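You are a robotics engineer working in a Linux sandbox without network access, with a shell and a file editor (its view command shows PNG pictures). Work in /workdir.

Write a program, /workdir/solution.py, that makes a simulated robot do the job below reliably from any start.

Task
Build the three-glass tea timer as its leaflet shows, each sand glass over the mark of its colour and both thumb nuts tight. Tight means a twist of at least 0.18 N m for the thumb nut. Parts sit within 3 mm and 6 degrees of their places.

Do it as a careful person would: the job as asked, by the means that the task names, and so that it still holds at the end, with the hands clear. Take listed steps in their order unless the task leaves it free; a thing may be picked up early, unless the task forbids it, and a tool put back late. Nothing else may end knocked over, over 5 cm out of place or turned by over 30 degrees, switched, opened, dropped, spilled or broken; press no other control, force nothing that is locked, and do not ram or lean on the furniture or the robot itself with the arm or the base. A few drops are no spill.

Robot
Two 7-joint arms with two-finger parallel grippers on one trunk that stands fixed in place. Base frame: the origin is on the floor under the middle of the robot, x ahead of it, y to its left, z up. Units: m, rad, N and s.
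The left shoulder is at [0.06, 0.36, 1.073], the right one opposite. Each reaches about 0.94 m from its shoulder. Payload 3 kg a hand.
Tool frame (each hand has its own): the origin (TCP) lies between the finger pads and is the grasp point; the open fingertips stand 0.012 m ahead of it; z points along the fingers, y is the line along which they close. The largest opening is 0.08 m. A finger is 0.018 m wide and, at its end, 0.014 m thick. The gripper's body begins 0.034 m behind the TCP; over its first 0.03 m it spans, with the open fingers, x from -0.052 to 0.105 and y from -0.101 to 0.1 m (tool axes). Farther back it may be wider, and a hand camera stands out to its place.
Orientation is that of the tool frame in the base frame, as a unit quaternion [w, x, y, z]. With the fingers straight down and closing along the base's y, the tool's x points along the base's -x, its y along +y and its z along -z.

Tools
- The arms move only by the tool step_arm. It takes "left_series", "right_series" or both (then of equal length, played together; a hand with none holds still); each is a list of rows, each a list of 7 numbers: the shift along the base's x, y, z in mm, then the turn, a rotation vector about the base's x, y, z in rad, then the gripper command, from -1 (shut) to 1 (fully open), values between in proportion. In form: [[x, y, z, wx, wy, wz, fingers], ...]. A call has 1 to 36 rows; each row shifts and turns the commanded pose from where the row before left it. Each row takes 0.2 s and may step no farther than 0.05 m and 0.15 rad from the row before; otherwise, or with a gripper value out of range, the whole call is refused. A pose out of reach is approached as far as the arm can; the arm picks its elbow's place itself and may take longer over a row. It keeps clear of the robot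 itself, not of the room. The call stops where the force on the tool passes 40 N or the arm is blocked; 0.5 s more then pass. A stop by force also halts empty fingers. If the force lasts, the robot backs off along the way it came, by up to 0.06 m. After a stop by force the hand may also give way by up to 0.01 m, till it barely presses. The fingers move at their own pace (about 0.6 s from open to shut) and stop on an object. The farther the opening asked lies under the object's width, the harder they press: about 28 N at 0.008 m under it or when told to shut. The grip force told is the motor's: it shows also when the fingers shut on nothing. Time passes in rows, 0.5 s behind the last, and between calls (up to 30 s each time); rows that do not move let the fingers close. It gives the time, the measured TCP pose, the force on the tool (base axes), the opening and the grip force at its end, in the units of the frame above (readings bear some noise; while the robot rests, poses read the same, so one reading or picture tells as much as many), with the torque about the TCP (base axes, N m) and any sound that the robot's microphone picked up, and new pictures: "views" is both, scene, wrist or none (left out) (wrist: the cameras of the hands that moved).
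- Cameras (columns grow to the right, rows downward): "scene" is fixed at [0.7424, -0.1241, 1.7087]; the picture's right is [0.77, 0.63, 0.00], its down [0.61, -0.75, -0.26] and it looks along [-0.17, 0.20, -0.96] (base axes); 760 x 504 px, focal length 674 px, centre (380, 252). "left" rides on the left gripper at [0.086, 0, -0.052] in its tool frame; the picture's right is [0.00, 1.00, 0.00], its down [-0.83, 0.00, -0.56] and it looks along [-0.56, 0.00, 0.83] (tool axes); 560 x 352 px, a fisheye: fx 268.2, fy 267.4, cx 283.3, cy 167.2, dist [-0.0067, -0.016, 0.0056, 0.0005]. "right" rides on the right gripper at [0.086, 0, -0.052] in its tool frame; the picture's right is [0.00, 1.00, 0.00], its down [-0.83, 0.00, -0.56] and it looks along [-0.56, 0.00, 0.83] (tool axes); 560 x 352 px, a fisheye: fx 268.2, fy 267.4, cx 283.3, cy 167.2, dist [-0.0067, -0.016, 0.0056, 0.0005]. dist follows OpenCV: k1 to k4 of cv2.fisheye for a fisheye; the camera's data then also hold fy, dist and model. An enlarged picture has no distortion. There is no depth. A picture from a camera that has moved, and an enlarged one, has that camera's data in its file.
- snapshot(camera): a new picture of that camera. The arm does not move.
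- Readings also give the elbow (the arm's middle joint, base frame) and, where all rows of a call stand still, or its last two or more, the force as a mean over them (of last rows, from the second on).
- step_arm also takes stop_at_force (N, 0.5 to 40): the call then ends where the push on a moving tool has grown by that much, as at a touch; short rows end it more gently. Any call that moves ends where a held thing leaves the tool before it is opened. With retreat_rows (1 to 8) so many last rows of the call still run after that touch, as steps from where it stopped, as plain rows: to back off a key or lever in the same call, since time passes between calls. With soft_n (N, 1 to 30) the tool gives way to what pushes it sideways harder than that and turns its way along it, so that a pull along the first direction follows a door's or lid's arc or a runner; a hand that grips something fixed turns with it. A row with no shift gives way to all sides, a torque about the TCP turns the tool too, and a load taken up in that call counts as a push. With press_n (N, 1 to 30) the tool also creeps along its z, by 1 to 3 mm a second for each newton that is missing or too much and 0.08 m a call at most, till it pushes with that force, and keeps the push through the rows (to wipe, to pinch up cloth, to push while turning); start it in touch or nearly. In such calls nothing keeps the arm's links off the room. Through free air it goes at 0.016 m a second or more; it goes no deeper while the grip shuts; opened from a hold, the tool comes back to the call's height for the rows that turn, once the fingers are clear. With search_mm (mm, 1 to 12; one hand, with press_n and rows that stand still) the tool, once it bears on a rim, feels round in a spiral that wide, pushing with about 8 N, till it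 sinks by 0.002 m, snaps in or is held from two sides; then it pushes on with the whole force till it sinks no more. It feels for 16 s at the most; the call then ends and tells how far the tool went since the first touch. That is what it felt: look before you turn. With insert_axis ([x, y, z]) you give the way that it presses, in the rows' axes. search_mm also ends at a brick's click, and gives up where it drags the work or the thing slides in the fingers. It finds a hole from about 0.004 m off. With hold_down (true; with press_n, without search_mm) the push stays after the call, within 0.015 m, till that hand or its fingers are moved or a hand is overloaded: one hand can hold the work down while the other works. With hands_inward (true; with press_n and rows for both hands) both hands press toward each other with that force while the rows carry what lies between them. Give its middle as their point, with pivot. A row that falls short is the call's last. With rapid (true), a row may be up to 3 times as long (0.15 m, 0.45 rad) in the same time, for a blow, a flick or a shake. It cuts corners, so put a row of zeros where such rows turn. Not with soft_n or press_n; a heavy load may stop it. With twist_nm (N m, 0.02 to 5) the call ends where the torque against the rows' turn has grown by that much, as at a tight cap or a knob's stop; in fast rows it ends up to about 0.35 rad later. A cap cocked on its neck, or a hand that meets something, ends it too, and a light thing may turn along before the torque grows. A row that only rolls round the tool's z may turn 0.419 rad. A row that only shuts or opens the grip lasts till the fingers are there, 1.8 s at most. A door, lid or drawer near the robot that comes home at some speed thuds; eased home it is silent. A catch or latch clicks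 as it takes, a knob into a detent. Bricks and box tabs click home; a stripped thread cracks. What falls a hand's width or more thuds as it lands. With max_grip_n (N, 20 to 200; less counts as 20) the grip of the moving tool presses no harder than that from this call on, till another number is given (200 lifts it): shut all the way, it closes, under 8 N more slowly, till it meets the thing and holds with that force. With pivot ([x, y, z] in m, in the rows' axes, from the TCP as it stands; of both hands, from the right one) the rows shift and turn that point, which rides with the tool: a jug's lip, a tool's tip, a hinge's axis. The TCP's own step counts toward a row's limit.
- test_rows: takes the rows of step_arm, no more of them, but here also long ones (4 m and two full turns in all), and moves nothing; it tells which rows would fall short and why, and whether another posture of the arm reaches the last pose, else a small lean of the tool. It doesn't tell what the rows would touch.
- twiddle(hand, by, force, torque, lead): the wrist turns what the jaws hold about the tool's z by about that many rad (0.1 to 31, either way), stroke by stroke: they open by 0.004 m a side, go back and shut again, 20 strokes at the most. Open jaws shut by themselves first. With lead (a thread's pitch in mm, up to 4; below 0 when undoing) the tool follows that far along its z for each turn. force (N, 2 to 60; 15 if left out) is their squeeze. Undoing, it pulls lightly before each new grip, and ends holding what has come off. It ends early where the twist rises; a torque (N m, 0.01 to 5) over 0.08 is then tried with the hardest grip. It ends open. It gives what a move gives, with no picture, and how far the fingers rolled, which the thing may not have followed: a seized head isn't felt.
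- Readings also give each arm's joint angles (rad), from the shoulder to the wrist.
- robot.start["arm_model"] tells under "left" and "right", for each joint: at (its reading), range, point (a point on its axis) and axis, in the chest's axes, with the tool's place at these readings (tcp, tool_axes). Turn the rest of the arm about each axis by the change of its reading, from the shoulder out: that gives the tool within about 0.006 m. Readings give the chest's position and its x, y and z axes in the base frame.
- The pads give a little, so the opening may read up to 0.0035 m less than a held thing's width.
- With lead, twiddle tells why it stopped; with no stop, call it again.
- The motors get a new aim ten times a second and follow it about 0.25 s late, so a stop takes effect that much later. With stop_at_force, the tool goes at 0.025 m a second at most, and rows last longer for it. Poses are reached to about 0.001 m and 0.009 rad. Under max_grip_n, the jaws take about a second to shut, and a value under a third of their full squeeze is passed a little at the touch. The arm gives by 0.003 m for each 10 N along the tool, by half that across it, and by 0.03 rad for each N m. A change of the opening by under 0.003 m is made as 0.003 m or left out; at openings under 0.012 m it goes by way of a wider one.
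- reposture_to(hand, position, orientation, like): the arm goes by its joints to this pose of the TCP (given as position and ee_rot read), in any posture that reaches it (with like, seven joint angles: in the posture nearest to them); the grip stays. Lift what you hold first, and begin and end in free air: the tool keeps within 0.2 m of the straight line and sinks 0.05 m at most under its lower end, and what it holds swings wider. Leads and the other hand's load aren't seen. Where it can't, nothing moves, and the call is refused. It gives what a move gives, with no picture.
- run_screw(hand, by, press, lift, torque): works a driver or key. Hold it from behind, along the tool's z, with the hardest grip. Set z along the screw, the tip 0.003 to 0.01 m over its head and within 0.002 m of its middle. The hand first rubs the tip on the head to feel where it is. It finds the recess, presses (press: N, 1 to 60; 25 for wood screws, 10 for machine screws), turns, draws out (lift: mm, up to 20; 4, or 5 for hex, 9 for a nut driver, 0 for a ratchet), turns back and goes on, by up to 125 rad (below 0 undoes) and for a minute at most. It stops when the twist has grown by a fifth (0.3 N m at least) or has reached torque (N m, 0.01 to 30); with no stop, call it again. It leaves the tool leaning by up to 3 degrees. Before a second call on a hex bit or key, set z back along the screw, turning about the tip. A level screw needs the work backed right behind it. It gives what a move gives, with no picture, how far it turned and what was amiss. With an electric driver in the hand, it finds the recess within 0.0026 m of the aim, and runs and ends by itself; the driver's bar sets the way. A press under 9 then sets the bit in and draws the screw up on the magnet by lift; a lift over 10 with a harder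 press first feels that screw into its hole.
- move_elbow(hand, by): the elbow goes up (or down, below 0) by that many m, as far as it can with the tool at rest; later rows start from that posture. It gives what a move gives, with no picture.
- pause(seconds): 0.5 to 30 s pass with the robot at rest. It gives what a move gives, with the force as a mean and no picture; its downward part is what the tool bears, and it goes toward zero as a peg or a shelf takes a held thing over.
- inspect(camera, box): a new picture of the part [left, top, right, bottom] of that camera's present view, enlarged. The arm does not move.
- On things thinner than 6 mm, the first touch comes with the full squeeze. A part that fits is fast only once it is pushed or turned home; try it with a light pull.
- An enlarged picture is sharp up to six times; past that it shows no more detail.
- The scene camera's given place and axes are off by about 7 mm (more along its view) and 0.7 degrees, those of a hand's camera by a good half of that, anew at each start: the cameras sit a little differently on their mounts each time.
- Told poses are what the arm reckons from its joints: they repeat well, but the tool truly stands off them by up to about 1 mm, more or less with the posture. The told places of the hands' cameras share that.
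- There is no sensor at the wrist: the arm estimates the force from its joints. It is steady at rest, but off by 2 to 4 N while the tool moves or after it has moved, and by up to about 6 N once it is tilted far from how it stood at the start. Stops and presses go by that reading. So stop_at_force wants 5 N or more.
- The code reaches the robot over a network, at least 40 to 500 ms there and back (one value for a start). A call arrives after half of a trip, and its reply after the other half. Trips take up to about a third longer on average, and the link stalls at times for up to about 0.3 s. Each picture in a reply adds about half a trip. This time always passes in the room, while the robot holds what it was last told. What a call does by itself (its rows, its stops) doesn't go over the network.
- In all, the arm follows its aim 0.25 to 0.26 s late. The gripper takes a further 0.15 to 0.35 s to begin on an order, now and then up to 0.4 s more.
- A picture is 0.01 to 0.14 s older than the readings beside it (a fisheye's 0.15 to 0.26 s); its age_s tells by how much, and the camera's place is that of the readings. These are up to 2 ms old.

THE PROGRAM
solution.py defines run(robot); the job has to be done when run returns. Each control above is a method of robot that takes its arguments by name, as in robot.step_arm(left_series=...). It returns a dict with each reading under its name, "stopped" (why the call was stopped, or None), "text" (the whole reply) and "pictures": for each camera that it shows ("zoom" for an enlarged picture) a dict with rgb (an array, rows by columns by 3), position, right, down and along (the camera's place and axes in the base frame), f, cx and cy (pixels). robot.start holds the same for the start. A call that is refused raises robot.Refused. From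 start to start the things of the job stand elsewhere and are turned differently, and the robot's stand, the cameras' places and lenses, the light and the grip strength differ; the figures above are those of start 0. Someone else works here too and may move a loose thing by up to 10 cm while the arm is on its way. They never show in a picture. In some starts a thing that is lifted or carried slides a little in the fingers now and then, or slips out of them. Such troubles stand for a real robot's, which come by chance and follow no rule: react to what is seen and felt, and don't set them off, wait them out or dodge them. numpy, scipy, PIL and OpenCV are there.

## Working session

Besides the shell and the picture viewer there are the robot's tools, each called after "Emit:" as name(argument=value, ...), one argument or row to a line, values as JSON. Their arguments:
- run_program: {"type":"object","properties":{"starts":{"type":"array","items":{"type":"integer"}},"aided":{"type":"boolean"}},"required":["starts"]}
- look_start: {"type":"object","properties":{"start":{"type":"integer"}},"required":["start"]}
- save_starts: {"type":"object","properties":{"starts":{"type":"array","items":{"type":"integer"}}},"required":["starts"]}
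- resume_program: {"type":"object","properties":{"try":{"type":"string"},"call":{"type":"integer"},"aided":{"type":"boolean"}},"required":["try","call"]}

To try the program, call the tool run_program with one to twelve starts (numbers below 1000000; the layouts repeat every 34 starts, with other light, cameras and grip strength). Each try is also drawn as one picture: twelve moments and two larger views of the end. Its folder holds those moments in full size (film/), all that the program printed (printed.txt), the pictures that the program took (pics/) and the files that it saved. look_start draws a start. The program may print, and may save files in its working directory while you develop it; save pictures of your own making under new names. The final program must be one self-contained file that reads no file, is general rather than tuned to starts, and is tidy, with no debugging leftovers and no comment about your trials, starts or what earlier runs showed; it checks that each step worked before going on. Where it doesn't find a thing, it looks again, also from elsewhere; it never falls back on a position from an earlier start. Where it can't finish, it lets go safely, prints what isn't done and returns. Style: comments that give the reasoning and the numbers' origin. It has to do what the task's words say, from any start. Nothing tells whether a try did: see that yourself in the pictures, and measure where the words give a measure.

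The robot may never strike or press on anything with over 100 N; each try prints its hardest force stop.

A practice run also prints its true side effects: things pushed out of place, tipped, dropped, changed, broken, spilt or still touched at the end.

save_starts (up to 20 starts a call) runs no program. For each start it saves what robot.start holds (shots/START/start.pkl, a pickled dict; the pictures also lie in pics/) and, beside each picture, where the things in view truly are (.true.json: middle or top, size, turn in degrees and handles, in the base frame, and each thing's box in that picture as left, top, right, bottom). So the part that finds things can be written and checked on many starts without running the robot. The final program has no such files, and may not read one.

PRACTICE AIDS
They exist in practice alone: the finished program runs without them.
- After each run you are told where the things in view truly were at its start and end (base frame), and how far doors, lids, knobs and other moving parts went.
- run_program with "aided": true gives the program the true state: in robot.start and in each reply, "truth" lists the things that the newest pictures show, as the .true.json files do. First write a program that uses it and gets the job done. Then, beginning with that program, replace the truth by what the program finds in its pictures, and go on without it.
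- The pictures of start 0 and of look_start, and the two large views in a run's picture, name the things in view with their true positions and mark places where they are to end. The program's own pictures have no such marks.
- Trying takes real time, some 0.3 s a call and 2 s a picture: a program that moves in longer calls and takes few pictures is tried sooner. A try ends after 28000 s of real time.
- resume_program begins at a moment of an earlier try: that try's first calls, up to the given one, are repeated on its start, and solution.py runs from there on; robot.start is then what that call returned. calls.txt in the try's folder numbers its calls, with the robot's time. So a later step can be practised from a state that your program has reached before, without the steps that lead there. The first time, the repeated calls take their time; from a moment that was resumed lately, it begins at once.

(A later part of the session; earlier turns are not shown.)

Emit:
run_program(
  starts=[15,4,70,3,9,0,27,6,18,22,25,31],
  aided=true,
)

```text
start 15: the program ran to its end; ended at 1128 s after 573 calls; force stops 0; side effects: none; picture: runs/022_start15/film.png
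truly, at the start (base frame, m): timer base middle [0.779, 0.162, 0.793], turned 2.0 degrees; green sand glass middle [0.502, -0.029, 0.787], turned -5.0 degrees; yellow sand glass middle [0.371, -0.019, 0.787], turned -5.0 degrees; red sand glass middle [0.437, -0.024, 0.787], turned -5.0 degrees; timer pillar middle [0.703, 0.038, 0.787], turned 20.0 degrees; timer pillar middle [0.769, 0.061, 0.787], turned 20.0 degrees; timer top bar middle [0.401, 0.169, 0.751], turned -3.0 degrees; thumb nut middle [0.783, -0.037, 0.738], turned 149.0 degrees; thumb nut middle [0.581, -0.046, 0.738], turned 0.0 degrees; leaflet middle [0.651, 0.403, 0.863], turned 15.0 degrees; sand glass rack middle [0.437, -0.024, 0.738], turned -5.0 degrees; ribbed rest middle [0.401, 0.169, 0.738], turned -3.0 degrees; peg board middle [0.736, 0.05, 0.747], turned 20.0 degrees
truly, at the end (base frame, m): timer base middle [0.532, 0.075, 0.793], turned -6.0 degrees; green sand glass middle [0.499, 0.078, 0.793], turned -132.0 degrees; yellow sand glass middle [0.531, 0.075, 0.793], turned -12.0 degrees; red sand glass middle [0.563, 0.071, 0.793], turned -41.0 degrees; timer pillar middle [0.595, 0.068, 0.793], turned 30.0 degrees; timer pillar middle [0.468, 0.081, 0.793], turned 0.0 degrees; timer top bar middle [0.531, 0.074, 0.843], turned -6.0 degrees; thumb nut middle [0.596, 0.068, 0.856], turned -31.0 degrees; thumb nut middle [0.468, 0.081, 0.858], turned -107.0 degrees
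[288] Looking again: the colour marks could not be read.
[1128] Not done, or not shown to be: tighten a nut.

start 4: the program ran to its end; ended at 1241 s after 735 calls; force stops 0; side effects: none; picture: runs/022_start4/film.png
truly, at the start (base frame, m): timer base middle [0.673, 0.046, 0.793], turned 148.0 degrees; green sand glass middle [0.577, -0.077, 0.787], turned 2.0 degrees; yellow sand glass middle [0.445, -0.082, 0.787], turned 2.0 degrees; red sand glass middle [0.511, -0.079, 0.787], turned 2.0 degrees; timer pillar middle [0.816, -0.046, 0.787], turned -22.0 degrees; timer pillar middle [0.881, -0.072, 0.787], turned -22.0 degrees; timer top bar middle [0.434, 0.078, 0.751], turned -25.0 degrees; thumb nut middle [0.635, -0.095, 0.738], turned -98.0 degrees; thumb nut middle [0.7, -0.107, 0.738], turned -44.0 degrees; leaflet middle [0.621, 0.341, 0.863], turned -1.0 degrees; ribbed rest middle [0.434, 0.078, 0.738], turned -25.0 degrees; sand glass rack middle [0.511, -0.079, 0.738], turned 2.0 degrees; peg board middle [0.849, -0.059, 0.747], turned -22.0 degrees
truly, at the end (base frame, m): timer base middle [0.669, 0.045, 0.793], turned 142.0 degrees; green sand glass middle [0.695, 0.026, 0.793], turned 9.0 degrees; yellow sand glass middle [0.669, 0.045, 0.793], turned 10.0 degrees; red sand glass middle [0.644, 0.065, 0.793], turned -4.0 degrees; timer pillar middle [0.719, 0.006, 0.793], turned 0.0 degrees; timer pillar middle [0.618, 0.084, 0.793], turned -100.0 degrees; timer top bar middle [0.669, 0.045, 0.843], turned -37.0 degrees; thumb nut middle [0.619, 0.084, 0.856], turned -58.0 degrees; thumb nut middle [0.72, 0.006, 0.856], turned 3.0 degrees
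[538] Looking again: the nut is not where it was.
[1241] The timer is built; its nuts bore 0.28 and 0.22 N m.

start 70: the program ran to its end; ended at 892 s after 513 calls; force stops 1, the hardest at 40 N; side effects: none; picture: runs/022_start70/film.png
truly, at the start (base frame, m): timer base middle [0.62, -0.054, 0.793], turned -44.0 degrees; green sand glass middle [0.448, -0.073, 0.787], turned 7.0 degrees; yellow sand glass middle [0.317, -0.089, 0.787], turned 7.0 degrees; red sand glass middle [0.382, -0.081, 0.787], turned 7.0 degrees; timer pillar middle [0.719, 0.079, 0.787], turned 1.0 degrees; timer pillar middle [0.789, 0.081, 0.787], turned 1.0 degrees; timer top bar middle [0.44, 0.055, 0.751], turned -22.0 degrees; thumb nut middle [0.497, 0.137, 0.738], turned 99.0 degrees; thumb nut middle [0.585, 0.059, 0.738], turned 39.0 degrees; leaflet middle [0.622, 0.351, 0.863], turned -2.0 degrees; sand glass rack middle [0.382, -0.081, 0.738], turned 7.0 degrees; ribbed rest middle [0.44, 0.055, 0.738], turned -22.0 degrees; peg board middle [0.754, 0.08, 0.747], turned 1.0 degrees
truly, at the end (base frame, m): timer base middle [0.617, -0.057, 0.793], turned -51.0 degrees; green sand glass middle [0.597, -0.032, 0.793], turned -1.0 degrees; yellow sand glass middle [0.617, -0.057, 0.793], turned -16.0 degrees; red sand glass middle [0.637, -0.082, 0.793], turned 30.0 degrees; timer pillar middle [0.577, -0.008, 0.793], turned -3.0 degrees; timer pillar middle [0.657, -0.107, 0.793], turned -21.0 degrees; timer top bar middle [0.617, -0.058, 0.843], turned -51.0 degrees; thumb nut middle [0.577, -0.008, 0.858], turned 41.0 degrees; thumb nut middle [0.657, -0.107, 0.86], turned -156.0 degrees
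[892] Not done, or not shown to be: tighten a nut, tighten a nut.

start 3: the program ran to its end; ended at 910 s after 614 calls; force stops 0; side effects: none; picture: runs/022_start3/film.png
truly, at the start (base frame, m): timer base middle [0.44, 0.155, 0.793], turned 3.0 degrees; green sand glass middle [0.466, -0.075, 0.787], turned -2.0 degrees; yellow sand glass middle [0.334, -0.07, 0.787], turned -2.0 degrees; red sand glass middle [0.4, -0.072, 0.787], turned -2.0 degrees; timer pillar middle [0.726, 0.07, 0.787], turned -18.0 degrees; timer pillar middle [0.793, 0.048, 0.787], turned -18.0 degrees; timer top bar middle [0.344, 0.045, 0.751], turned -22.0 degrees; thumb nut middle [0.405, -0.139, 0.738], turned 33.0 degrees; thumb nut middle [0.626, -0.011, 0.738], turned -174.0 degrees; leaflet middle [0.649, 0.319, 0.863], turned -2.0 degrees; sand glass rack middle [0.4, -0.072, 0.738], turned -2.0 degrees; ribbed rest middle [0.344, 0.045, 0.738], turned -22.0 degrees
truly, at the end (base frame, m): timer base middle [0.439, 0.157, 0.793], turned -1.0 degrees; green sand glass middle [0.407, 0.158, 0.794], turned 12.0 degrees; yellow sand glass middle [0.439, 0.157, 0.793], turned -2.0 degrees; red sand glass middle [0.471, 0.157, 0.793], turned 28.0 degrees; timer pillar middle [0.375, 0.158, 0.793], turned -20.0 degrees; timer pillar middle [0.503, 0.157, 0.793], turned 27.0 degrees; timer top bar middle [0.44, 0.157, 0.843], turned -1.0 degrees; thumb nut middle [0.503, 0.157, 0.856], turned 55.0 degrees; thumb nut middle [0.375, 0.158, 0.856], turned -77.0 degrees
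[910] The timer is built; its nuts bore 0.23 and 0.23 N m.

start 9: the program ran to its end; ended at 973 s after 593 calls; force stops 0; side effects: none; picture: runs/022_start9/film.png
truly, at the start (base frame, m): timer base middle [0.638, 0.107, 0.793], turned 171.0 degrees; green sand glass middle [0.464, -0.086, 0.787], turned -5.0 degrees; yellow sand glass middle [0.333, -0.074, 0.787], turned -5.0 degrees; red sand glass middle [0.398, -0.08, 0.787], turned -5.0 degrees; timer pillar middle [0.677, -0.02, 0.787], turned 31.0 degrees; timer pillar middle [0.737, 0.017, 0.787], turned 31.0 degrees; timer top bar middle [0.343, 0.067, 0.751], turned -28.0 degrees; thumb nut middle [0.543, -0.075, 0.738], turned 105.0 degrees; thumb nut middle [0.818, -0.044, 0.738], turned 60.0 degrees; leaflet middle [0.541, 0.326, 0.863], turned 5.0 degrees; sand glass rack middle [0.398, -0.08, 0.738], turned -5.0 degrees; peg board middle [0.707, -0.001, 0.747], turned 31.0 degrees; ribbed rest middle [0.343, 0.067, 0.738], turned -28.0 degrees
truly, at the end (base frame, m): timer base middle [0.641, 0.106, 0.793], turned -135.0 degrees; green sand glass middle [0.664, 0.127, 0.793], turned 70.0 degrees; yellow sand glass middle [0.641, 0.105, 0.793], turned 85.0 degrees; red sand glass middle [0.618, 0.083, 0.793], turned 69.0 degrees; timer pillar middle [0.596, 0.061, 0.793], turned 30.0 degrees; timer pillar middle [0.687, 0.151, 0.793], turned 92.0 degrees; timer top bar middle [0.642, 0.106, 0.843], turned 45.0 degrees; thumb nut middle [0.596, 0.061, 0.858], turned 162.0 degrees; thumb nut middle [0.687, 0.151, 0.856], turned 169.0 degrees; leaflet middle [0.541, 0.326, 0.863], turned 5.0 degrees
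[973] Not done, or not shown to be: tighten a nut.

start 0: the program ran to its end; ended at 1418 s after 837 calls; force stops 0; side effects: none; picture: runs/022_start0/film.png
truly, at the start (base frame, m): timer base middle [0.623, 0.018, 0.793], turned -87.0 degrees; green sand glass middle [0.46, -0.039, 0.787], turned 0.0 degrees; yellow sand glass middle [0.328, -0.038, 0.787], turned 0.0 degrees; red sand glass middle [0.394, -0.039, 0.787], turned 0.0 degrees; timer pillar middle [0.768, 0.149, 0.787], turned 16.0 degrees; timer pillar middle [0.835, 0.168, 0.787], turned 16.0 degrees; timer top bar middle [0.441, 0.078, 0.751], turned -8.0 degrees; thumb nut middle [0.587, 0.211, 0.738], turned 86.0 degrees; thumb nut middle [0.523, -0.06, 0.738], turned -147.0 degrees; leaflet middle [0.592, 0.36, 0.863], turned 5.0 degrees; peg board middle [0.801, 0.159, 0.747], turned 16.0 degrees; ribbed rest middle [0.441, 0.078, 0.738], turned -8.0 degrees; small tea syrup bottle middle [0.92, 0.102, 0.79], turned 0.0 degrees
truly, at the end (base frame, m): timer base middle [0.686, 0.086, 0.793], turned -66.0 degrees; green sand glass middle [0.672, 0.115, 0.793], turned 130.0 degrees; yellow sand glass middle [0.686, 0.086, 0.793], turned 89.0 degrees; red sand glass middle [0.699, 0.057, 0.793], turned 54.0 degrees; timer pillar middle [0.712, 0.028, 0.793], turned 11.0 degrees; timer pillar middle [0.659, 0.144, 0.793], turned 77.0 degrees; timer top bar middle [0.686, 0.086, 0.843], turned 115.0 degrees; thumb nut middle [0.659, 0.144, 0.856], turned 125.0 degrees; thumb nut middle [0.712, 0.028, 0.856], turned -32.0 degrees
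[56] Looking again: the right camera could not be calibrated.
[233] Looking again: the pillar is not in the fingers.
[350] Looking again: the green glass is not in the fingers.
[510] Looking again: the green glass is not where it was.
[678] Looking again: the green glass is not in the fingers.
[1418] The timer is built; its nuts bore 0.23 and 0.25 N m.

start 27: the program ran to its end; ended at 1030 s after 559 calls; force stops 0; side effects: none; picture: runs/022_start27/film.png
truly, at the start (base frame, m): timer base middle [0.531, 0.063, 0.793], turned -67.0 degrees; green sand glass middle [0.447, -0.076, 0.787], turned 5.0 degrees; yellow sand glass middle [0.316, -0.089, 0.787], turned 5.0 degrees; red sand glass middle [0.381, -0.082, 0.787], turned 5.0 degrees; timer pillar middle [0.708, -0.078, 0.787], turned -7.0 degrees; timer pillar middle [0.778, -0.087, 0.787], turned -7.0 degrees; timer top bar middle [0.372, 0.0, 0.751], turned -6.0 degrees; thumb nut middle [0.645, 0.065, 0.738], turned -99.0 degrees; thumb nut middle [0.595, -0.08, 0.738], turned -147.0 degrees; leaflet middle [0.589, 0.276, 0.863], turned -1.0 degrees; peg board middle [0.743, -0.083, 0.747], turned -7.0 degrees; sand glass rack middle [0.381, -0.082, 0.738], turned 5.0 degrees
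truly, at the end (base frame, m): timer base middle [0.528, 0.062, 0.793], turned -136.0 degrees; green sand glass middle [0.552, 0.084, 0.793], turned -26.0 degrees; yellow sand glass middle [0.528, 0.062, 0.793], turned 21.0 degrees; red sand glass middle [0.506, 0.04, 0.793], turned -11.0 degrees; timer pillar middle [0.483, 0.018, 0.793], turned -53.0 degrees; timer pillar middle [0.574, 0.108, 0.793], turned -37.0 degrees; timer top bar middle [0.528, 0.063, 0.843], turned 45.0 degrees; thumb nut middle [0.574, 0.107, 0.856], turned 149.0 degrees; thumb nut middle [0.483, 0.018, 0.856], turned 177.0 degrees
[1030] The timer is built; its nuts bore 0.26 and 0.23 N m.

start 6: the program ran to its end; ended at 1170 s after 686 calls; force stops 0; side effects: none; picture: runs/022_start6/film.png
truly, at the start (base frame, m): timer base middle [0.608, 0.136, 0.793], turned 15.0 degrees; green sand glass middle [0.528, -0.019, 0.787], turned 2.0 degrees; yellow sand glass middle [0.396, -0.024, 0.787], turned 2.0 degrees; red sand glass middle [0.462, -0.022, 0.787], turned 2.0 degrees; timer pillar middle [0.795, 0.094, 0.787], turned 33.0 degrees; timer pillar middle [0.854, 0.132, 0.787], turned 33.0 degrees; timer top bar middle [0.394, 0.116, 0.751], turned 22.0 degrees; thumb nut middle [0.824, 0.002, 0.738], turned -69.0 degrees; thumb nut middle [0.697, -0.019, 0.738], turned 164.0 degrees; leaflet middle [0.615, 0.378, 0.863], turned 3.0 degrees; sand glass rack middle [0.462, -0.022, 0.738], turned 2.0 degrees; ribbed rest middle [0.394, 0.116, 0.738], turned 22.0 degrees
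truly, at the end (base frame, m): timer base middle [0.609, 0.137, 0.793], turned 41.0 degrees; green sand glass middle [0.584, 0.117, 0.793], turned 43.0 degrees; yellow sand glass middle [0.608, 0.137, 0.793], turned 43.0 degrees; red sand glass middle [0.633, 0.157, 0.793], turned 73.0 degrees; timer pillar middle [0.561, 0.096, 0.793], turned 32.0 degrees; timer pillar middle [0.657, 0.179, 0.793], turned 63.0 degrees; timer top bar middle [0.609, 0.137, 0.843], turned 42.0 degrees; thumb nut middle [0.657, 0.179, 0.856], turned 79.0 degrees; thumb nut middle [0.56, 0.095, 0.858], turned -2.0 degrees
[182] Looking again: the pillar is not in the fingers.
[577] Looking again: the nut is not in the fingers.
[1170] Not done, or not shown to be: tighten a nut.

start 18: the program ran to its end; ended at 1012 s after 611 calls; force stops 0; side effects: none; picture: runs/022_start18/film.png
truly, at the start (base frame, m): timer base middle [0.64, 0.038, 0.793], turned 12.0 degrees; green sand glass middle [0.485, -0.098, 0.787], turned -4.0 degrees; yellow sand glass middle [0.353, -0.089, 0.787], turned -4.0 degrees; red sand glass middle [0.419, -0.094, 0.787], turned -4.0 degrees; timer pillar middle [0.823, 0.12, 0.787], turned -3.0 degrees; timer pillar middle [0.893, 0.116, 0.787], turned -3.0 degrees; timer top bar middle [0.389, 0.097, 0.751], turned 24.0 degrees; thumb nut middle [0.771, -0.042, 0.738], turned 15.0 degrees; thumb nut middle [0.623, 0.117, 0.738], turned 56.0 degrees; leaflet middle [0.689, 0.31, 0.863], turned 10.0 degrees; sand glass rack middle [0.419, -0.094, 0.738], turned -4.0 degrees; ribbed rest middle [0.389, 0.097, 0.738], turned 24.0 degrees
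truly, at the end (base frame, m): timer base middle [0.647, 0.043, 0.793], turned 64.0 degrees; green sand glass middle [0.632, 0.015, 0.793], turned 76.0 degrees; yellow sand glass middle [0.647, 0.043, 0.793], turned 60.0 degrees; red sand glass middle [0.661, 0.072, 0.793], turned 93.0 degrees; timer pillar middle [0.675, 0.1, 0.793], turned 147.0 degrees; timer pillar middle [0.618, -0.014, 0.793], turned -146.0 degrees; timer top bar middle [0.646, 0.044, 0.843], turned 64.0 degrees; thumb nut middle [0.675, 0.1, 0.86], turned -115.0 degrees; thumb nut middle [0.618, -0.014, 0.856], turned 150.0 degrees
[124] Looking again: the pillar is not in the fingers.
[430] Looking again: the bar is not in the fingers.
[1012] Not done, or not shown to be: tighten a nut.

start 22: the program ran to its end; ended at 1257 s after 618 calls; force stops 0; side effects: none; picture: runs/022_start22/film.png
truly, at the start (base frame, m): timer base middle [0.765, 0.065, 0.793], turned -168.0 degrees; green sand glass middle [0.548, -0.089, 0.787], turned -4.0 degrees; yellow sand glass middle [0.416, -0.08, 0.787], turned -4.0 degrees; red sand glass middle [0.482, -0.085, 0.787], turned -4.0 degrees; timer pillar middle [0.841, -0.043, 0.787], turned -23.0 degrees; timer pillar middle [0.905, -0.07, 0.787], turned -23.0 degrees; timer top bar middle [0.467, 0.081, 0.751], turned -32.0 degrees; thumb nut middle [0.608, 0.044, 0.738], turned 84.0 degrees; thumb nut middle [0.69, -0.052, 0.738], turned -54.0 degrees; leaflet middle [0.741, 0.287, 0.863], turned 2.0 degrees; sand glass rack middle [0.482, -0.085, 0.738], turned -4.0 degrees; ribbed rest middle [0.467, 0.081, 0.738], turned -32.0 degrees
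truly, at the end (base frame, m): timer base middle [0.731, 0.02, 0.793], turned 88.0 degrees; green sand glass middle [0.729, -0.013, 0.793], turned -36.0 degrees; yellow sand glass middle [0.73, 0.02, 0.793], turned -39.0 degrees; red sand glass middle [0.732, 0.052, 0.793], turned -20.0 degrees; timer pillar middle [0.734, 0.084, 0.793], turned -88.0 degrees; timer pillar middle [0.728, -0.045, 0.793], turned -115.0 degrees; timer top bar middle [0.731, 0.02, 0.843], turned -92.0 degrees; thumb nut middle [0.733, 0.084, 0.856], turned -5.0 degrees; thumb nut middle [0.728, -0.044, 0.856], turned 108.0 degrees
[668] Looking again: the fingers met something on their way down beside the bar.
[1257] The timer is built; its nuts bore 0.31 and 0.23 N m.

start 25: the program ran to its end; ended at 902 s after 583 calls; force stops 0; side effects: none; picture: runs/022_start25/film.png
truly, at the start (base frame, m): timer base middle [0.514, 0.054, 0.793], turned 89.0 degrees; green sand glass middle [0.515, -0.08, 0.787], turned 10.0 degrees; yellow sand glass middle [0.385, -0.102, 0.787], turned 10.0 degrees; red sand glass middle [0.45, -0.091, 0.787], turned 10.0 degrees; timer pillar middle [0.772, 0.111, 0.787], turned 11.0 degrees; timer pillar middle [0.841, 0.124, 0.787], turned 11.0 degrees; timer top bar middle [0.387, 0.018, 0.751], turned 9.0 degrees; thumb nut middle [0.715, -0.077, 0.738], turned -135.0 degrees; thumb nut middle [0.655, -0.036, 0.738], turned -112.0 degrees; leaflet middle [0.559, 0.32, 0.863], turned 9.0 degrees; sand glass rack middle [0.45, -0.091, 0.738], turned 10.0 degrees; ribbed rest middle [0.387, 0.018, 0.738], turned 9.0 degrees; peg board middle [0.806, 0.118, 0.747], turned 11.0 degrees
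truly, at the end (base frame, m): timer base middle [0.513, 0.056, 0.793], turned 118.0 degrees; green sand glass middle [0.528, 0.028, 0.793], turned 22.0 degrees; yellow sand glass middle [0.513, 0.056, 0.793], turned 7.0 degrees; red sand glass middle [0.499, 0.084, 0.793], turned -23.0 degrees; timer pillar middle [0.483, 0.112, 0.793], turned 25.0 degrees; timer pillar middle [0.543, 0.0, 0.793], turned 8.0 degrees; timer top bar middle [0.513, 0.056, 0.843], turned -62.0 degrees; thumb nut middle [0.483, 0.112, 0.857], turned 102.0 degrees; thumb nut middle [0.543, -0.001, 0.857], turned -97.0 degrees
[902] Not done, or not shown to be: tighten a nut, tighten a nut.

start 31: the program ran to its end; ended at 949 s after 641 calls; force stops 0; side effects: none; picture: runs/022_start31/film.png
truly, at the start (base frame, m): timer base middle [0.607, 0.066, 0.793], turned -39.0 degrees; green sand glass middle [0.497, -0.063, 0.787], turned 6.0 degrees; yellow sand glass middle [0.366, -0.077, 0.787], turned 6.0 degrees; red sand glass middle [0.431, -0.07, 0.787], turned 6.0 degrees; timer pillar middle [0.748, -0.097, 0.787], turned 1.0 degrees; timer pillar middle [0.818, -0.096, 0.787], turned 1.0 degrees; timer top bar middle [0.412, 0.042, 0.751], turned -28.0 degrees; thumb nut middle [0.668, -0.068, 0.738], turned -141.0 degrees; thumb nut middle [0.882, -0.097, 0.738], turned 123.0 degrees; leaflet middle [0.552, 0.344, 0.863], turned -14.0 degrees; peg board middle [0.783, -0.097, 0.747], turned 1.0 degrees; sand glass rack middle [0.431, -0.07, 0.738], turned 6.0 degrees; ribbed rest middle [0.412, 0.042, 0.738], turned -28.0 degrees
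truly, at the end (base frame, m): timer base middle [0.611, 0.068, 0.793], turned -43.0 degrees; green sand glass middle [0.587, 0.09, 0.793], turned -51.0 degrees; yellow sand glass middle [0.612, 0.068, 0.793], turned -33.0 degrees; red sand glass middle [0.635, 0.047, 0.793], turned -65.0 degrees; timer pillar middle [0.659, 0.025, 0.793], turned 18.0 degrees; timer pillar middle [0.564, 0.112, 0.793], turned 15.0 degrees; timer top bar middle [0.611, 0.068, 0.843], turned -42.0 degrees; thumb nut middle [0.564, 0.111, 0.858], turned 158.0 degrees; thumb nut middle [0.658, 0.025, 0.856], turned 110.0 degrees; leaflet middle [0.552, 0.344, 0.863], turned -14.0 degrees
[949] Not done, or not shown to be: tighten a nut.
```

```bash
cd /workdir; for s in 31 70; do echo "=== $s"; awk '/> tighten/{f=1} f' runs/022_start$s/log.txt | grep -v "settle\|reposture" | cut -c1-230 | head -75; done
```

```text
=== 31
[507 #308] > tighten [Seat(kind='nut', x=-0.064, colour=''), Seat(kind='nut', x=0.064, colour='')]
[516 #310] lower 0.0500 missing 0.0000 at [0.6381, -0.0051, 0.852] F [0.8, -0.4, -0.3] 
[522 #314]    fit45 see_timer base 0.69 d [-0.2  0.3  1.6] r [0.  0.  0.1] err [0.5 0.9 0. ] 0.1
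[522 #314]    fit46 see_seated nut 0.94 d [-0.2  0.1  1.9] r [-0.2  0.1  0. ] err [ 0.7  0.7 -0.1]
[522 #314] nut_height 0.0049 rel -104.0 nz 0.8610 byaw -42.0 
[526 #316] lower 0.0341 missing 0.0000 at [0.5607, 0.1112, 0.8678] F [2.1, 0.5, 1.9] 
[526 #316] > run_down ('left cost 0.4 first [0.5621 0.1114 0.8619] 64 stroke 210 stop [ 0.6378 -0.0054  0.8502] -42 -60', -0.064, np.float64(0.0049))
[532 #323] regrip (np.float64(0.0059), [0.5618, 0.1116, 0.8687], 0.0258, 34.2, [1.0, -0.9, -0.8], 'rel -104.0 nz 0.8610 byaw -42.0') 
[533 #324] turn_nut 52 T 0.001 z 0.8685 hand 11 rel -157.0 nz 0.8610 byaw -42.0 Fh [1.1, -1.0, -0.7] F [2.4, -0.3, 1.8] g 34.0 w 0.0258 
[534 #325] turn_nut 52 T -0.008 z 0.8684 hand -41 rel 152.0 nz 0.8610 byaw -43.0 Fh [1.2, -1.0, -0.7] F [1.5, 1.6, 1.2] g 33.5 w 0.0258 
[536 #326] turn_nut 52 T -0.008 z 0.8682 hand -94 rel 99.0 nz 0.8610 byaw -43.0 Fh [1.2, -1.0, -0.8] F [1.5, -0.4, 1.4] g 33.8 w 0.0258 
[537 #327] turn_nut 52 T -0.008 z 0.8683 hand -146 rel 47.0 nz 0.8610 byaw -43.0 Fh [1.2, -1.0, -0.7] F [0.5, 1.4, 0.9] g 34.0 w 0.0258 
[544 #332] regrip (np.float64(0.0053), [0.5617, 0.1112, 0.8686], 0.0262, 33.9, [1.2, -0.8, -1.1], 'rel 47.0 nz 0.8610 byaw -43.0') 
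[545 #333] turn_nut 52 T -0.017 z 0.8684 hand 11 rel -6.0 nz 0.8610 byaw -43.0 Fh [1.4, -0.8, -1.2] F [0.1, 1.1, 1.8] g 33.6 w 0.0262 
[546 #334] turn_nut 52 T 0.010 z 0.8683 hand -41 rel -58.0 nz 0.8600 byaw -43.0 Fh [1.2, -0.9, -1.2] F [1.0, 0.7, 2.0] g 34.2 w 0.0262 
[548 #335] turn_nut 52 T -0.027 z 0.8682 hand -94 rel -112.0 nz 0.8600 byaw -42.0 Fh [1.4, -0.7, -1.1] F [2.9, 1.0, 1.4] g 34.1 w 0.0262 
[550 #336] turn_nut 52 T 0.009 z 0.8681 hand -146 rel -164.0 nz 0.8600 byaw -42.0 Fh [1.1, -0.8, -1.0] F [1.8, 0.6, 0.7] g 34.2 w 0.0262 
[559 #343] regrip (np.float64(0.0047), [0.5611, 0.1116, 0.8682], 0.0258, 34.0, [1.4, -1.1, -0.9], 'rel -164.0 nz 0.8600 byaw -42.0') 
[560 #344] turn_nut 52 T 0.027 z 0.8682 hand 11 rel 144.0 nz 0.8600 byaw -43.0 Fh [1.2, -1.2, -0.9] F [1.5, -0.2, 1.1] g 34.0 w 0.0258 
[561 #345] turn_nut 52 T -0.010 z 0.8681 hand -41 rel 92.0 nz 0.8600 byaw -43.0 Fh [1.4, -1.0, -0.7] F [1.6, -0.2, 1.1] g 34.2 w 0.0258 
[563 #346] turn_nut 52 T 0.060 z 0.868 hand -94 rel 40.0 nz 0.8600 byaw -44.0 Fh [0.7, -1.1, -1.1] F [0.4, 0.7, 2.0] g 34.4 w 0.0258 
[564 #347] turn_nut 52 T 0.058 z 0.8678 hand -146 rel -12.0 nz 0.8590 byaw -44.0 Fh [1.5, -1.8, -0.6] F [0.3, 0.3, 1.5] g 33.8 w 0.0258 
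[572 #354] regrip (np.float64(0.0042), [0.5617, 0.1114, 0.8668], 0.0262, 34.0, [1.7, -1.5, -0.9], 'rel -13.0 nz 0.8590 byaw -44.0') 
[574 #355] turn_nut 52 T 0.010 z 0.8665 hand 11 rel -65.0 nz 0.8590 byaw -44.0 Fh [1.7, -1.6, -0.5] F [2.0, -0.1, 0.9] g 34.5 w 0.0262 
[575 #356] turn_nut 52 T 0.110 z 0.867 hand -41 rel -118.0 nz 0.8600 byaw -44.0 Fh [3.2, -4.0, -0.4] F [-0.1, 2.0, 0.2] g 34.3 w 0.0262 
[579 #360]    fit47 see_timer base 0.68 d [ 1.  -2.9  0.3] r [ 0.  0. -1.] err [0.5 0.  0.3] 0.2
[584 #365] regrip (0.001, [0.563, 0.1096, 0.8644], 0.0262, 34.0, [1.7, -1.7, -0.3], 'rel -119.0 nz 0.8590 byaw -43.0') 
[584 #365] press 0 z 0.8644 F [2.0, 0.2, 0.1] 
[586 #366] turn_nut 25 T 0.027 z 0.8644 hand 39 rel -143.0 nz 0.8590 byaw -43.0 Fh [1.5, -1.8, -0.4] F [2.1, 0.2, 0.4] g 33.7 w 0.0262 
[588 #367] turn_nut 25 T 0.027 z 0.8643 hand 14 rel -169.0 nz 0.8590 byaw -43.0 Fh [1.6, -1.9, -0.4] F [1.6, -1.1, 1.1] g 33.7 w 0.0262 
[590 #368] turn_nut 25 T 0.035 z 0.8642 hand -11 rel 166.0 nz 0.8590 byaw -43.0 Fh [1.4, -1.8, -0.5] F [1.2, 0.6, 1.6] g 33.7 w 0.0262 
[592 #369] turn_nut 25 T 0.046 z 0.8642 hand -36 rel 141.0 nz 0.8590 byaw -43.0 Fh [1.5, -2.0, -0.6] F [1.2, 0.7, 1.6] g 34.3 w 0.0262 
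[599 #376] regrip (0.0035, [0.5627, 0.109, 0.8674], 0.0255, 33.0, [1.8, -1.7, -0.9], 'rel 141.0 nz 0.8590 byaw -43.0') 
[601 #378] press 12 z 0.8672 F [-1.9, 2.2, 13.1] 
[603 #379] turn_nut 25 T -0.001 z 0.8671 hand 39 rel 116.0 nz 0.8590 byaw -43.0 Fh [1.7, -1.6, -1.0] F [-2.4, 1.8, 13.7] g 33.9 w 0.0255 
[605 #380] turn_nut 25 T 0.017 z 0.867 hand 14 rel 92.0 nz 0.8590 byaw -43.0 Fh [1.6, -1.7, -1.1] F [-4.4, 1.7, 14.3] g 33.9 w 0.0255 
[607 #381] turn_nut 25 T 0.008 z 0.8671 hand -11 rel 67.0 nz 0.8590 byaw -43.0 Fh [1.6, -1.6, -0.9] F [-3.4, 2.2, 13.4] g 33.4 w 0.0255 
[609 #382] turn_nut 25 T -0.001 z 0.867 hand -36 rel 42.0 nz 0.8590 byaw -43.0 Fh [1.7, -1.6, -0.9] F [-3.8, 2.8, 13.8] g 34.4 w 0.0255 
[619 #390] regrip (0.0035, [0.5631, 0.1094, 0.8664], 0.0258, 34.0, [1.6, -1.6, -0.8], 'rel 41.0 nz 0.8590 byaw -43.0') 
[623 #394] press 15 z 0.8664 F [-3.8, 3.3, 16.4] 
[625 #395] turn_nut 25 T 0.000 z 0.8664 hand 39 rel 17.0 nz 0.8590 byaw -43.0 Fh [1.6, -1.6, -1.1] F [-5.5, 4.7, 15.4] g 34.2 w 0.0258 
[627 #396] turn_nut 25 T 0.000 z 0.8663 hand 14 rel -9.0 nz 0.8580 byaw -43.0 Fh [1.6, -1.6, -1.2] F [-3.4, 3.5, 16.2] g 34.4 w 0.0258 
[629 #397] turn_nut 25 T -0.009 z 0.8662 hand -11 rel -33.0 nz 0.8580 byaw -43.0 Fh [1.6, -1.5, -1.1] F [-5.2, 4.1, 16.7] g 34.2 w 0.0258 
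[631 #398] turn_nut 25 T -0.009 z 0.8661 hand -36 rel -58.0 nz 0.8580 byaw -43.0 Fh [1.6, -1.5, -1.1] F [-2.0, 3.4, 15.9] g 33.6 w 0.0258 
[641 #406] regrip (0.0035, [0.5627, 0.1093, 0.8666], 0.0258, 33.9, [1.6, -1.8, -0.9], 'rel -59.0 nz 0.8580 byaw -42.0') 
[645 #410] press 15 z 0.8665 F [-4.4, 2.6, 16.4] 
[647 #411] turn_nut 25 T -0.018 z 0.8664 hand 39 rel -85.0 nz 0.8580 byaw -42.0 Fh [1.7, -1.7, -1.0] F [-3.8, 1.6, 16.2] g 34.1 w 0.0258 
[649 #412] turn_nut 25 T -0.009 z 0.8663 hand 14 rel -110.0 nz 0.8580 byaw -42.0 Fh [1.6, -1.7, -1.0] F [-3.2, 2.9, 16.8] g 34.2 w 0.0258 
[651 #413] turn_nut 25 T 0.009 z 0.8662 hand -11 rel -135.0 nz 0.8580 byaw -42.0 Fh [1.5, -1.8, -0.9] F [-2.5, 2.3, 13.3] g 34.3 w 0.0258 
[653 #414] turn_nut 25 T 0.018 z 0.8661 hand -36 rel -160.0 nz 0.8580 byaw -42.0 Fh [1.5, -1.9, -1.1] F [-0.1, 0.0, 11.4] g 34.1 w 0.0258 
[660 #419]    fit48 see_timer base 0.72 d [-0.4  1.1 -0.4] r [0.  0.  0.9] err [ 0.1  0.1 -0.2] 0.1
[660 #419]    fit49 see_seated nut 0.87 d [ 0.5  0.2 -0.7] r [-0.1  0.1  0. ] err [0.9 0.1 0.2]
[660 #419] nut_height 0.0023 rel -160.0 nz 0.8580 byaw -42.0 
[669 #424] tighten [0.0, 0.0] 
[669 #424] > tighten [Seat(kind='nut', x=0.064, colour='')]
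[687 #430] lower 0.0500 missing 0.0000 at [0.5847, 0.1439, 0.8533] F [2.3, -0.8, 0.6] 
[698 #434]    fit50 see_timer base 0.75 d [-0.3  0.1 -0.8] r [ 0.   0.  -0.4] err [-0.2  0.2 -0.9] -0.3
[698 #434]    fit51 see_seated nut 0.89 d [-0.3  0.   2.8] r [ 0.1 -0.3  0. ] err [-0.3  0.1 -0.1]
[698 #434] nut_height 0.0058 rel 2.0 nz 0.8610 byaw -42.0 
[701 #436] lower 0.0332 missing 0.0000 at [0.6562, 0.022, 0.8716] F [-0.5, 0.1, 1.3] 
[701 #436] > run_down ('right cost 1.5 first [0.6577 0.0243 0.8633] 168 stroke 105 stop [0.5853 0.1448 0.8527] -72 30', 0.064, np.float64(0.0058))
[708 #444] regrip (np.float64(0.0068), [0.6575, 0.0244, 0.8694], 0.0258, 33.8, [2.5, -1.1, -0.5], 'rel 2.0 nz 0.8610 byaw -42.0') 
[710 #445] turn_nut 52 T 0.000 z 0.8693 hand 115 rel -50.0 nz 0.8610 byaw -42.0 Fh [2.5, -1.1, -0.6] F [-0.2, 0.2, 0.0] g 33.8 w 0.0258 
[712 #446] turn_nut 52 T -0.037 z 0.8692 hand 63 rel -103.0 nz 0.8610 byaw -42.0 Fh [2.4, -1.4, -0.9] F [-0.4, 0.4, -1.0] g 34.2 w 0.0258 
[720 #453] regrip (np.float64(0.0065), [0.6571, 0.0246, 0.8704], 0.0262, 33.5, [2.6, -1.2, -1.2], 'rel -103.0 nz 0.8610 byaw -42.0') 
[721 #454] turn_nut 52 T -0.009 z 0.8702 hand 115 rel -154.0 nz 0.8610 byaw -43.0 Fh [2.5, -1.2, -1.0] F [1.0, 0.1, -2.3] g 34.0 w 0.0262 
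[722 #455] turn_nut 52 T 0.001 z 0.87 hand 63 rel 153.0 nz 0.8610 byaw -43.0 Fh [2.5, -1.1, -1.2] F [2.5, -0.5, -0.1] g 33.9 w 0.0262 
[729 #462] regrip (np.float64(0.0062), [0.6565, 0.025, 0.8692], 0.0258, 34.0, [2.4, -1.1, -1.3], 'rel 152.0 nz 0.8610 byaw -43.0') 
[731 #463] turn_nut 52 T -0.010 z 0.8689 hand 115 rel 100.0 nz 0.8610 byaw -43.0 Fh [2.5, -1.3, -1.4] F [0.5, -0.2, -1.1] g 33.9 w 0.0258 
[732 #464] turn_nut 52 T -0.019 z 0.8687 hand 63 rel 48.0 nz 0.8600 byaw -44.0 Fh [2.4, -1.3, -1.2] F [1.3, 0.1, -0.8] g 33.8 w 0.0258 
[739 #471] regrip (np.float64(0.0059), [0.6572, 0.0242, 0.8687], 0.0258, 34.0, [2.5, -1.4, -1.4], 'rel 48.0 nz 0.8600 byaw -44.0') 
[740 #472] turn_nut 52 T -0.027 z 0.8685 hand 115 rel -6.0 nz 0.8600 byaw -43.0 Fh [2.3, -1.5, -1.3] F [1.7, 0.2, -1.0] g 34.4 w 0.0258 
[742 #473] turn_nut 52 T 0.009 z 0.8687 hand 63 rel -58.0 nz 0.8600 byaw -43.0 Fh [2.6, -1.4, -1.4] F [-0.6, 1.3, -0.5] g 33.7 w 0.0258 
[750 #480] regrip (np.float64(0.0057), [0.6571, 0.0252, 0.8684], 0.0258, 33.8, [2.5, -1.2, -0.6], 'rel -58.0 nz 0.8600 byaw -43.0') 
[752 #481] turn_nut 52 T -0.018 z 0.8682 hand 115 rel -110.0 nz 0.8600 byaw -44.0 Fh [2.4, -1.3, -0.8] F [-0.1, -1.3, 1.0] g 34.0 w 0.0258 
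=== 70
[555 #311] > tighten [Seat(kind='nut', x=-0.064, colour=''), Seat(kind='nut', x=0.064, colour='')]
[566 #313] lower 0.0500 missing 0.0000 at [0.6112, 0.0244, 0.8523] F [2.0, -0.8, 1.3] 
[578 #317]    fit46 see_timer base 0.78 d [-0.1 -1.  -0.2] r [0.  0.  0.3] err [-0.  -0.3 -1.1] -0.7
[578 #317]    fit47 see_seated nut 0.89 d [-0.2  0.   2. ] r [-0.1 -0.2 -0. ] err [-0.6 -0.6 -1.1]
[578 #317] nut_height 0.0050 rel 37.0 nz 0.8610 byaw -51.0 
[582 #319] lower 0.0340 missing 0.0000 at [0.6578, -0.1062, 0.87] F [0.9, -0.9, 0.6] 
[582 #319] > run_down ('right cost 0.6 first [ 0.6585 -0.1068  0.8626] 188 stroke 255 stop [0.6086 0.0248 0.852 ] -82 45', 0.064, np.float64(0.005))
[588 #325] regrip (np.float64(0.006), [0.659, -0.1085, 0.8688], 0.0261, 23.8, [1.1, -1.9, 0.4], 'rel 38.0 nz 0.8610 byaw -52.0') 
[590 #326] turn_nut 51 T 0.000 z 0.8686 hand 137 rel -13.0 nz 0.8610 byaw -52.0 Fh [1.1, -1.9, 0.4] F [0.9, -2.6, -1.0] g 24.0 w 0.0261 
[592 #327] turn_nut 51 T 0.204 z 0.8685 hand 86 rel -65.0 nz 0.8610 byaw -51.0 Fh [2.5, -1.1, 1.3] F [-1.0, -2.3, -1.4] g 24.3 w 0.0261 
[596 #331]    fit48 see_timer base 0.75 d [ 0.2  0.1 -0.3] r [ 0.  0. -0.] err [ 0.2 -0.2 -1.4] -0.7
[602 #336] regrip (0.001, [0.6588, -0.1081, 0.8635], 0.0262, 23.9, [2.2, -0.1, 1.2], 'rel -65.0 nz 0.8610 byaw -51.0') 
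[602 #336] press 0 z 0.8635 F [-0.2, -1.0, -1.2] 
[605 #337] turn_nut 25 T 0.000 z 0.8634 hand 163 rel -90.0 nz 0.8610 byaw -51.0 Fh [2.2, -0.1, 1.1] F [0.2, -1.4, -0.1] g 23.7 w 0.0262 
[607 #338] turn_nut 25 T 0.008 z 0.8633 hand 138 rel -115.0 nz 0.8610 byaw -51.0 Fh [2.2, 0.0, 1.1] F [-0.2, -0.6, -0.5] g 24.1 w 0.0262 
[609 #339] turn_nut 25 T 0.008 z 0.8633 hand 113 rel -139.0 nz 0.8610 byaw -52.0 Fh [2.2, 0.0, 1.1] F [-0.8, -1.2, 0.0] g 23.5 w 0.0262 
[611 #340] turn_nut 25 T 0.028 z 0.8632 hand 88 rel -164.0 nz 0.8610 byaw -52.0 Fh [2.4, 0.0, 1.3] F [-0.2, -0.8, 0.0] g 23.5 w 0.0262 
[620 #347] regrip (0.0035, [0.6577, -0.1076, 0.8669], 0.0262, 23.7, [2.0, -0.8, 0.5], 'rel -165.0 nz 0.8610 byaw -51.0') 
[622 #349] press 12 z 0.8669 F [-3.2, -2.6, 12.1] 
[624 #350] turn_nut 25 T -0.167 z 0.8662 hand 163 rel 170.0 nz 0.8610 byaw -51.0 Fh [1.6, -2.4, 1.6] F [-4.1, -3.4, 10.6] g 23.9 w 0.0262 
[626 #351] turn_nut 25 T -0.169 z 0.8658 hand 138 rel 145.0 nz 0.8600 byaw -51.0 Fh [1.5, -2.3, 1.6] F [-2.5, -2.4, 11.6] g 24.1 w 0.0262 
[629 #352] turn_nut 25 T -0.211 z 0.8655 hand 113 rel 121.0 nz 0.8600 byaw -51.0 Fh [1.0, -2.2, 1.4] F [-3.0, -2.5, 9.3] g 24.4 w 0.0262 
[631 #353] turn_nut 25 T -0.194 z 0.8652 hand 88 rel 96.0 nz 0.8600 byaw -51.0 Fh [1.1, -2.1, 1.4] F [0.0, 0.0, 9.5] g 23.3 w 0.0262 
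[637 #358] regrip (0.0035, [0.6584, -0.1079, 0.8658], 0.0259, 23.9, [1.0, -2.2, 1.4], 'rel 97.0 nz 0.8600 byaw -52.0') 
[642 #362] press 15 z 0.8655 F [-1.2, -4.8, 12.6] 
[644 #363] turn_nut 25 T 0.018 z 0.8651 hand 163 rel 72.0 nz 0.8600 byaw -51.0 Fh [1.1, -2.1, 1.4] F [-1.9, -4.3, 12.6] g 23.6 w 0.0259 
[647 #364] turn_nut 25 T 0.000 z 0.8648 hand 138 rel 47.0 nz 0.8600 byaw -51.0 Fh [1.0, -2.2, 1.4] F [-0.8, -3.1, 10.7] g 23.7 w 0.0259 
[649 #365] turn_nut 25 T 0.131 z 0.8645 hand 113 rel 22.0 nz 0.8600 byaw -51.0 Fh [0.8, -0.3, 1.6] F [-2.0, -4.2, 11.8] g 24.3 w 0.0259 
[651 #366] turn_nut 25 T 0.131 z 0.8642 hand 88 rel -3.0 nz 0.8600 byaw -51.0 Fh [0.8, -0.3, 1.6] F [-0.7, -4.2, 10.0] g 24.4 w 0.0259 
[657 #371]    fit49 see_timer base 0.77 d [-1.1  0.2 -0. ] r [0.  0.  0.5] err [ 0.  -0.  -1.4] -0.3
[663 #376] regrip (0.0035, [0.658, -0.1074, 0.8661], 0.0262, 23.9, [1.6, -0.7, 1.0], 'rel -3.0 nz 0.8600 byaw -51.0') 
[666 #378] press 15 z 0.8659 F [-2.8, -3.4, 13.2] 
[668 #379] turn_nut 25 T 0.018 z 0.8651 hand 163 rel -29.0 nz 0.8600 byaw -51.0 Fh [1.7, -0.6, 0.9] F [-2.7, -3.0, 12.3] g 24.4 w 0.0262 
[670 #380] turn_nut 25 T 0.010 z 0.8647 hand 138 rel -55.0 nz 0.8600 byaw -50.0 Fh [1.7, -0.7, 0.9] F [-3.9, -1.8, 13.1] g 23.8 w 0.0262 
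[672 #381] turn_nut 25 T 0.000 z 0.8644 hand 113 rel -80.0 nz 0.8600 byaw -50.0 Fh [1.6, -0.7, 0.9] F [-2.1, -3.0, 10.1] g 23.7 w 0.0262 
[675 #382] turn_nut 25 T 0.092 z 0.8642 hand 88 rel -105.0 nz 0.8600 byaw -50.0 Fh [2.2, -0.3, 0.1] F [-2.0, -2.1, 8.1] g 23.7 w 0.0262 
[681 #387]    fit50 see_timer base 0.73 d [-0.5 -0.3 -0. ] r [0.  0.  0.1] err [-0.5  0.6 -1.4] -0.1
[681 #387]    fit51 see_seated nut 0.91 d [0.5 0.  1.4] r [-0.2  0.  -0. ] err [-0.8 -0.1 -1. ]
[681 #387] nut_height 0.0044 rel -104.0 nz 0.8600 byaw -51.0 
[692 #392] tighten [0.0, 0.0] 
[692 #392] > tighten [Seat(kind='nut', x=-0.064, colour='')]
[710 #398] lower 0.0500 missing 0.0000 at [0.6348, -0.1352, 0.8515] F [4.2, -4.0, 1.2] 
[718 #402]    fit52 see_timer base 0.71 d [-0.1  0.6  0.5] r [ 0.   0.  -0.1] err [-0.5  1.3 -0.9] -0.3
[718 #402]    fit53 see_seated nut 0.89 d [0.3 0.3 2.2] r [-0.4  0.2 -0. ] err [ 0.7  1.6 -0.7]
[718 #402] nut_height 0.0052 rel -33.0 nz 0.8610 byaw -51.0 
[722 #404] lower 0.0338 missing 0.0000 at [0.5782, -0.0061, 0.8677] F [0.5, -0.8, 1.1] 
[722 #404] > run_down ('left cost 1.3 first [ 0.5774 -0.0075  0.8621] 55 stroke 270 stop [ 0.6336 -0.1348  0.8504] -51 -60', -0.064, np.float64(0.0052))
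[730 #411] regrip (np.float64(0.0062), [0.5784, -0.0062, 0.8679], 0.0261, 24.0, [2.8, -2.6, 1.1], 'rel -33.0 nz 0.8610 byaw -51.0') 
[732 #412] turn_nut 54 T 0.028 z 0.8677 hand 1 rel -88.0 nz 0.8610 byaw -51.0 Fh [2.6, -2.7, 0.9] F [0.8, 0.5, 1.8] g 23.6 w 0.0261 
[733 #413] turn_nut 54 T 0.036 z 0.8676 hand -53 rel -142.0 nz 0.8610 byaw -51.0 Fh [2.6, -2.8, 0.9] F [0.0, -0.4, 1.3] g 23.8 w 0.0261 
[735 #414] turn_nut 54 T 0.062 z 0.8678 hand -107 rel 165.0 nz 0.8610 byaw -52.0 Fh [2.5, -3.0, 0.9] F [-1.0, 0.7, 1.7] g 24.2 w 0.0261 
[737 #415] turn_nut 54 T 0.074 z 0.8674 hand -161 rel 112.0 nz 0.8610 byaw -52.0 Fh [2.3, -2.9, 1.3] F [1.0, -1.3, 2.3] g 23.9 w 0.0261 
[738 #416] turn_nut 54 T 0.018 z 0.8674 hand -215 rel 58.0 nz 0.8610 byaw -52.0 Fh [2.7, -2.7, 1.1] F [0.8, 1.4, 2.7] g 23.7 w 0.0261 
[746 #420] regrip (np.float64(0.0054), [0.5782, -0.0064, 0.8674], 0.0262, 24.1, [1.8, -3.3, 0.9], 'rel 57.0 nz 0.8610 byaw -51.0') 
[747 #421] turn_nut 54 T 0.020 z 0.8672 hand 1 rel 3.0 nz 0.8600 byaw -51.0 Fh [1.6, -3.3, 0.9] F [1.2, -1.3, 2.3] g 23.6 w 0.0262 
[749 #422] turn_nut 54 T 0.018 z 0.867 hand -53 rel -50.0 nz 0.8600 byaw -52.0 Fh [1.7, -3.4, 0.9] F [1.0, -0.8, 2.5] g 23.7 w 0.0262 
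[750 #423] turn_nut 54 T 0.010 z 0.8669 hand -107 rel -104.0 nz 0.8600 byaw -52.0 Fh [1.7, -3.3, 1.1] F [2.0, 0.1, 1.6] g 23.7 w 0.0262 
[752 #424] turn_nut 54 T -0.080 z 0.8668 hand -161 rel -158.0 nz 0.8600 byaw -52.0 Fh [2.2, -2.8, 0.2] F [0.8, 1.4, 1.4] g 23.8 w 0.0262 
[754 #425] turn_nut 54 T -0.052 z 0.8669 hand -215 rel 148.0 nz 0.8600 byaw -52.0 Fh [2.0, -2.9, 0.5] F [-0.3, -1.2, 0.7] g 24.2 w 0.0262 
[764 #432] regrip (np.float64(0.0047), [0.5782, -0.0063, 0.8666], 0.0261, 23.9, [2.0, -2.1, 1.4], 'rel 148.0 nz 0.8600 byaw -52.0') 
[765 #433] turn_nut 54 T -0.018 z 0.8667 hand 1 rel 94.0 nz 0.8600 byaw -52.0 Fh [2.1, -2.0, 1.4] F [0.3, -0.2, 1.1] g 24.2 w 0.0261 
[767 #434] turn_nut 54 T 0.054 z 0.8666 hand -53 rel 40.0 nz 0.8590 byaw -52.0 Fh [2.5, -3.4, 2.0] F [0.6, 1.2, 1.3] g 24.1 w 0.0261 
[769 #435] turn_nut 54 T 0.046 z 0.8662 hand -107 rel -14.0 nz 0.8590 byaw -52.0 Fh [2.5, -3.3, 1.9] F [1.6, 0.2, 1.4] g 24.4 w 0.0261 
[770 #436] turn_nut 54 T 0.022 z 0.8666 hand -161 rel -68.0 nz 0.8590 byaw -52.0 Fh [2.5, -3.0, 1.8] F [2.3, 0.2, 1.7] g 24.6 w 0.0261 
[772 #437] turn_nut 54 T 0.044 z 0.8664 hand -215 rel -122.0 nz 0.8590 byaw -52.0 Fh [2.2, -2.9, 1.9] F [2.0, 0.3, 1.6] g 23.6 w 0.0261 
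[782 #444] regrip (np.float64(0.0039), [0.5786, -0.0064, 0.8667], 0.0261, 24.1, [3.0, -3.8, 1.5], 'rel -122.0 nz 0.8590 byaw -52.0') 
[784 #445] turn_nut 54 T 0.076 z 0.8666 hand 1 rel -176.0 nz 0.8590 byaw -52.0 Fh [2.4, -4.0, 0.9] F [1.7, -0.3, 2.0] g 23.6 w 0.0261 
[785 #446] turn_nut 54 T 0.142 z 0.8664 hand -53 rel 130.0 nz 0.8590 byaw -52.0 Fh [1.9, -4.2, 1.1] F [0.6, 0.3, 2.1] g 24.3 w 0.0261 
[790 #450]    fit54 see_timer base 0.71 d [-1.3 -0.1 -0.1] r [ 0.   0.  -0.4] err [ 0.1  1.2 -1. ] -0.7
[796 #455] regrip (0.001, [0.5771, -0.0066, 0.8626], 0.0262, 23.5, [2.7, -2.9, 0.4], 'rel 130.0 nz 0.8590 byaw -51.0') 
[796 #455] press 0 z 0.8626 F [1.9, -0.1, 1.6] 
[799 #456] turn_nut 25 T 0.030 z 0.8626 hand 30 rel 106.0 nz 0.8590 byaw -52.0 Fh [2.4, -2.9, 0.6] F [-0.4, 1.4, 0.1] g 24.3 w 0.0262 
[801 #457] turn_nut 25 T 0.040 z 0.8624 hand 5 rel 81.0 nz 0.8590 byaw -52.0 Fh [2.3, -2.9, 0.2] F [0.7, 1.6, -0.1] g 24.0 w 0.0262 
[803 #458] turn_nut 25 T 0.042 z 0.8625 hand -20 rel 56.0 nz 0.8590 byaw -52.0 Fh [2.2, -2.8, 0.2] F [0.5, 1.6, -0.5] g 24.0 w 0.0262 
[805 #459] turn_nut 25 T 0.022 z 0.8624 hand -45 rel 31.0 nz 0.8590 byaw -52.0 Fh [2.4, -2.8, 0.2] F [-0.1, 0.1, 0.8] g 23.8 w 0.0262 
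```

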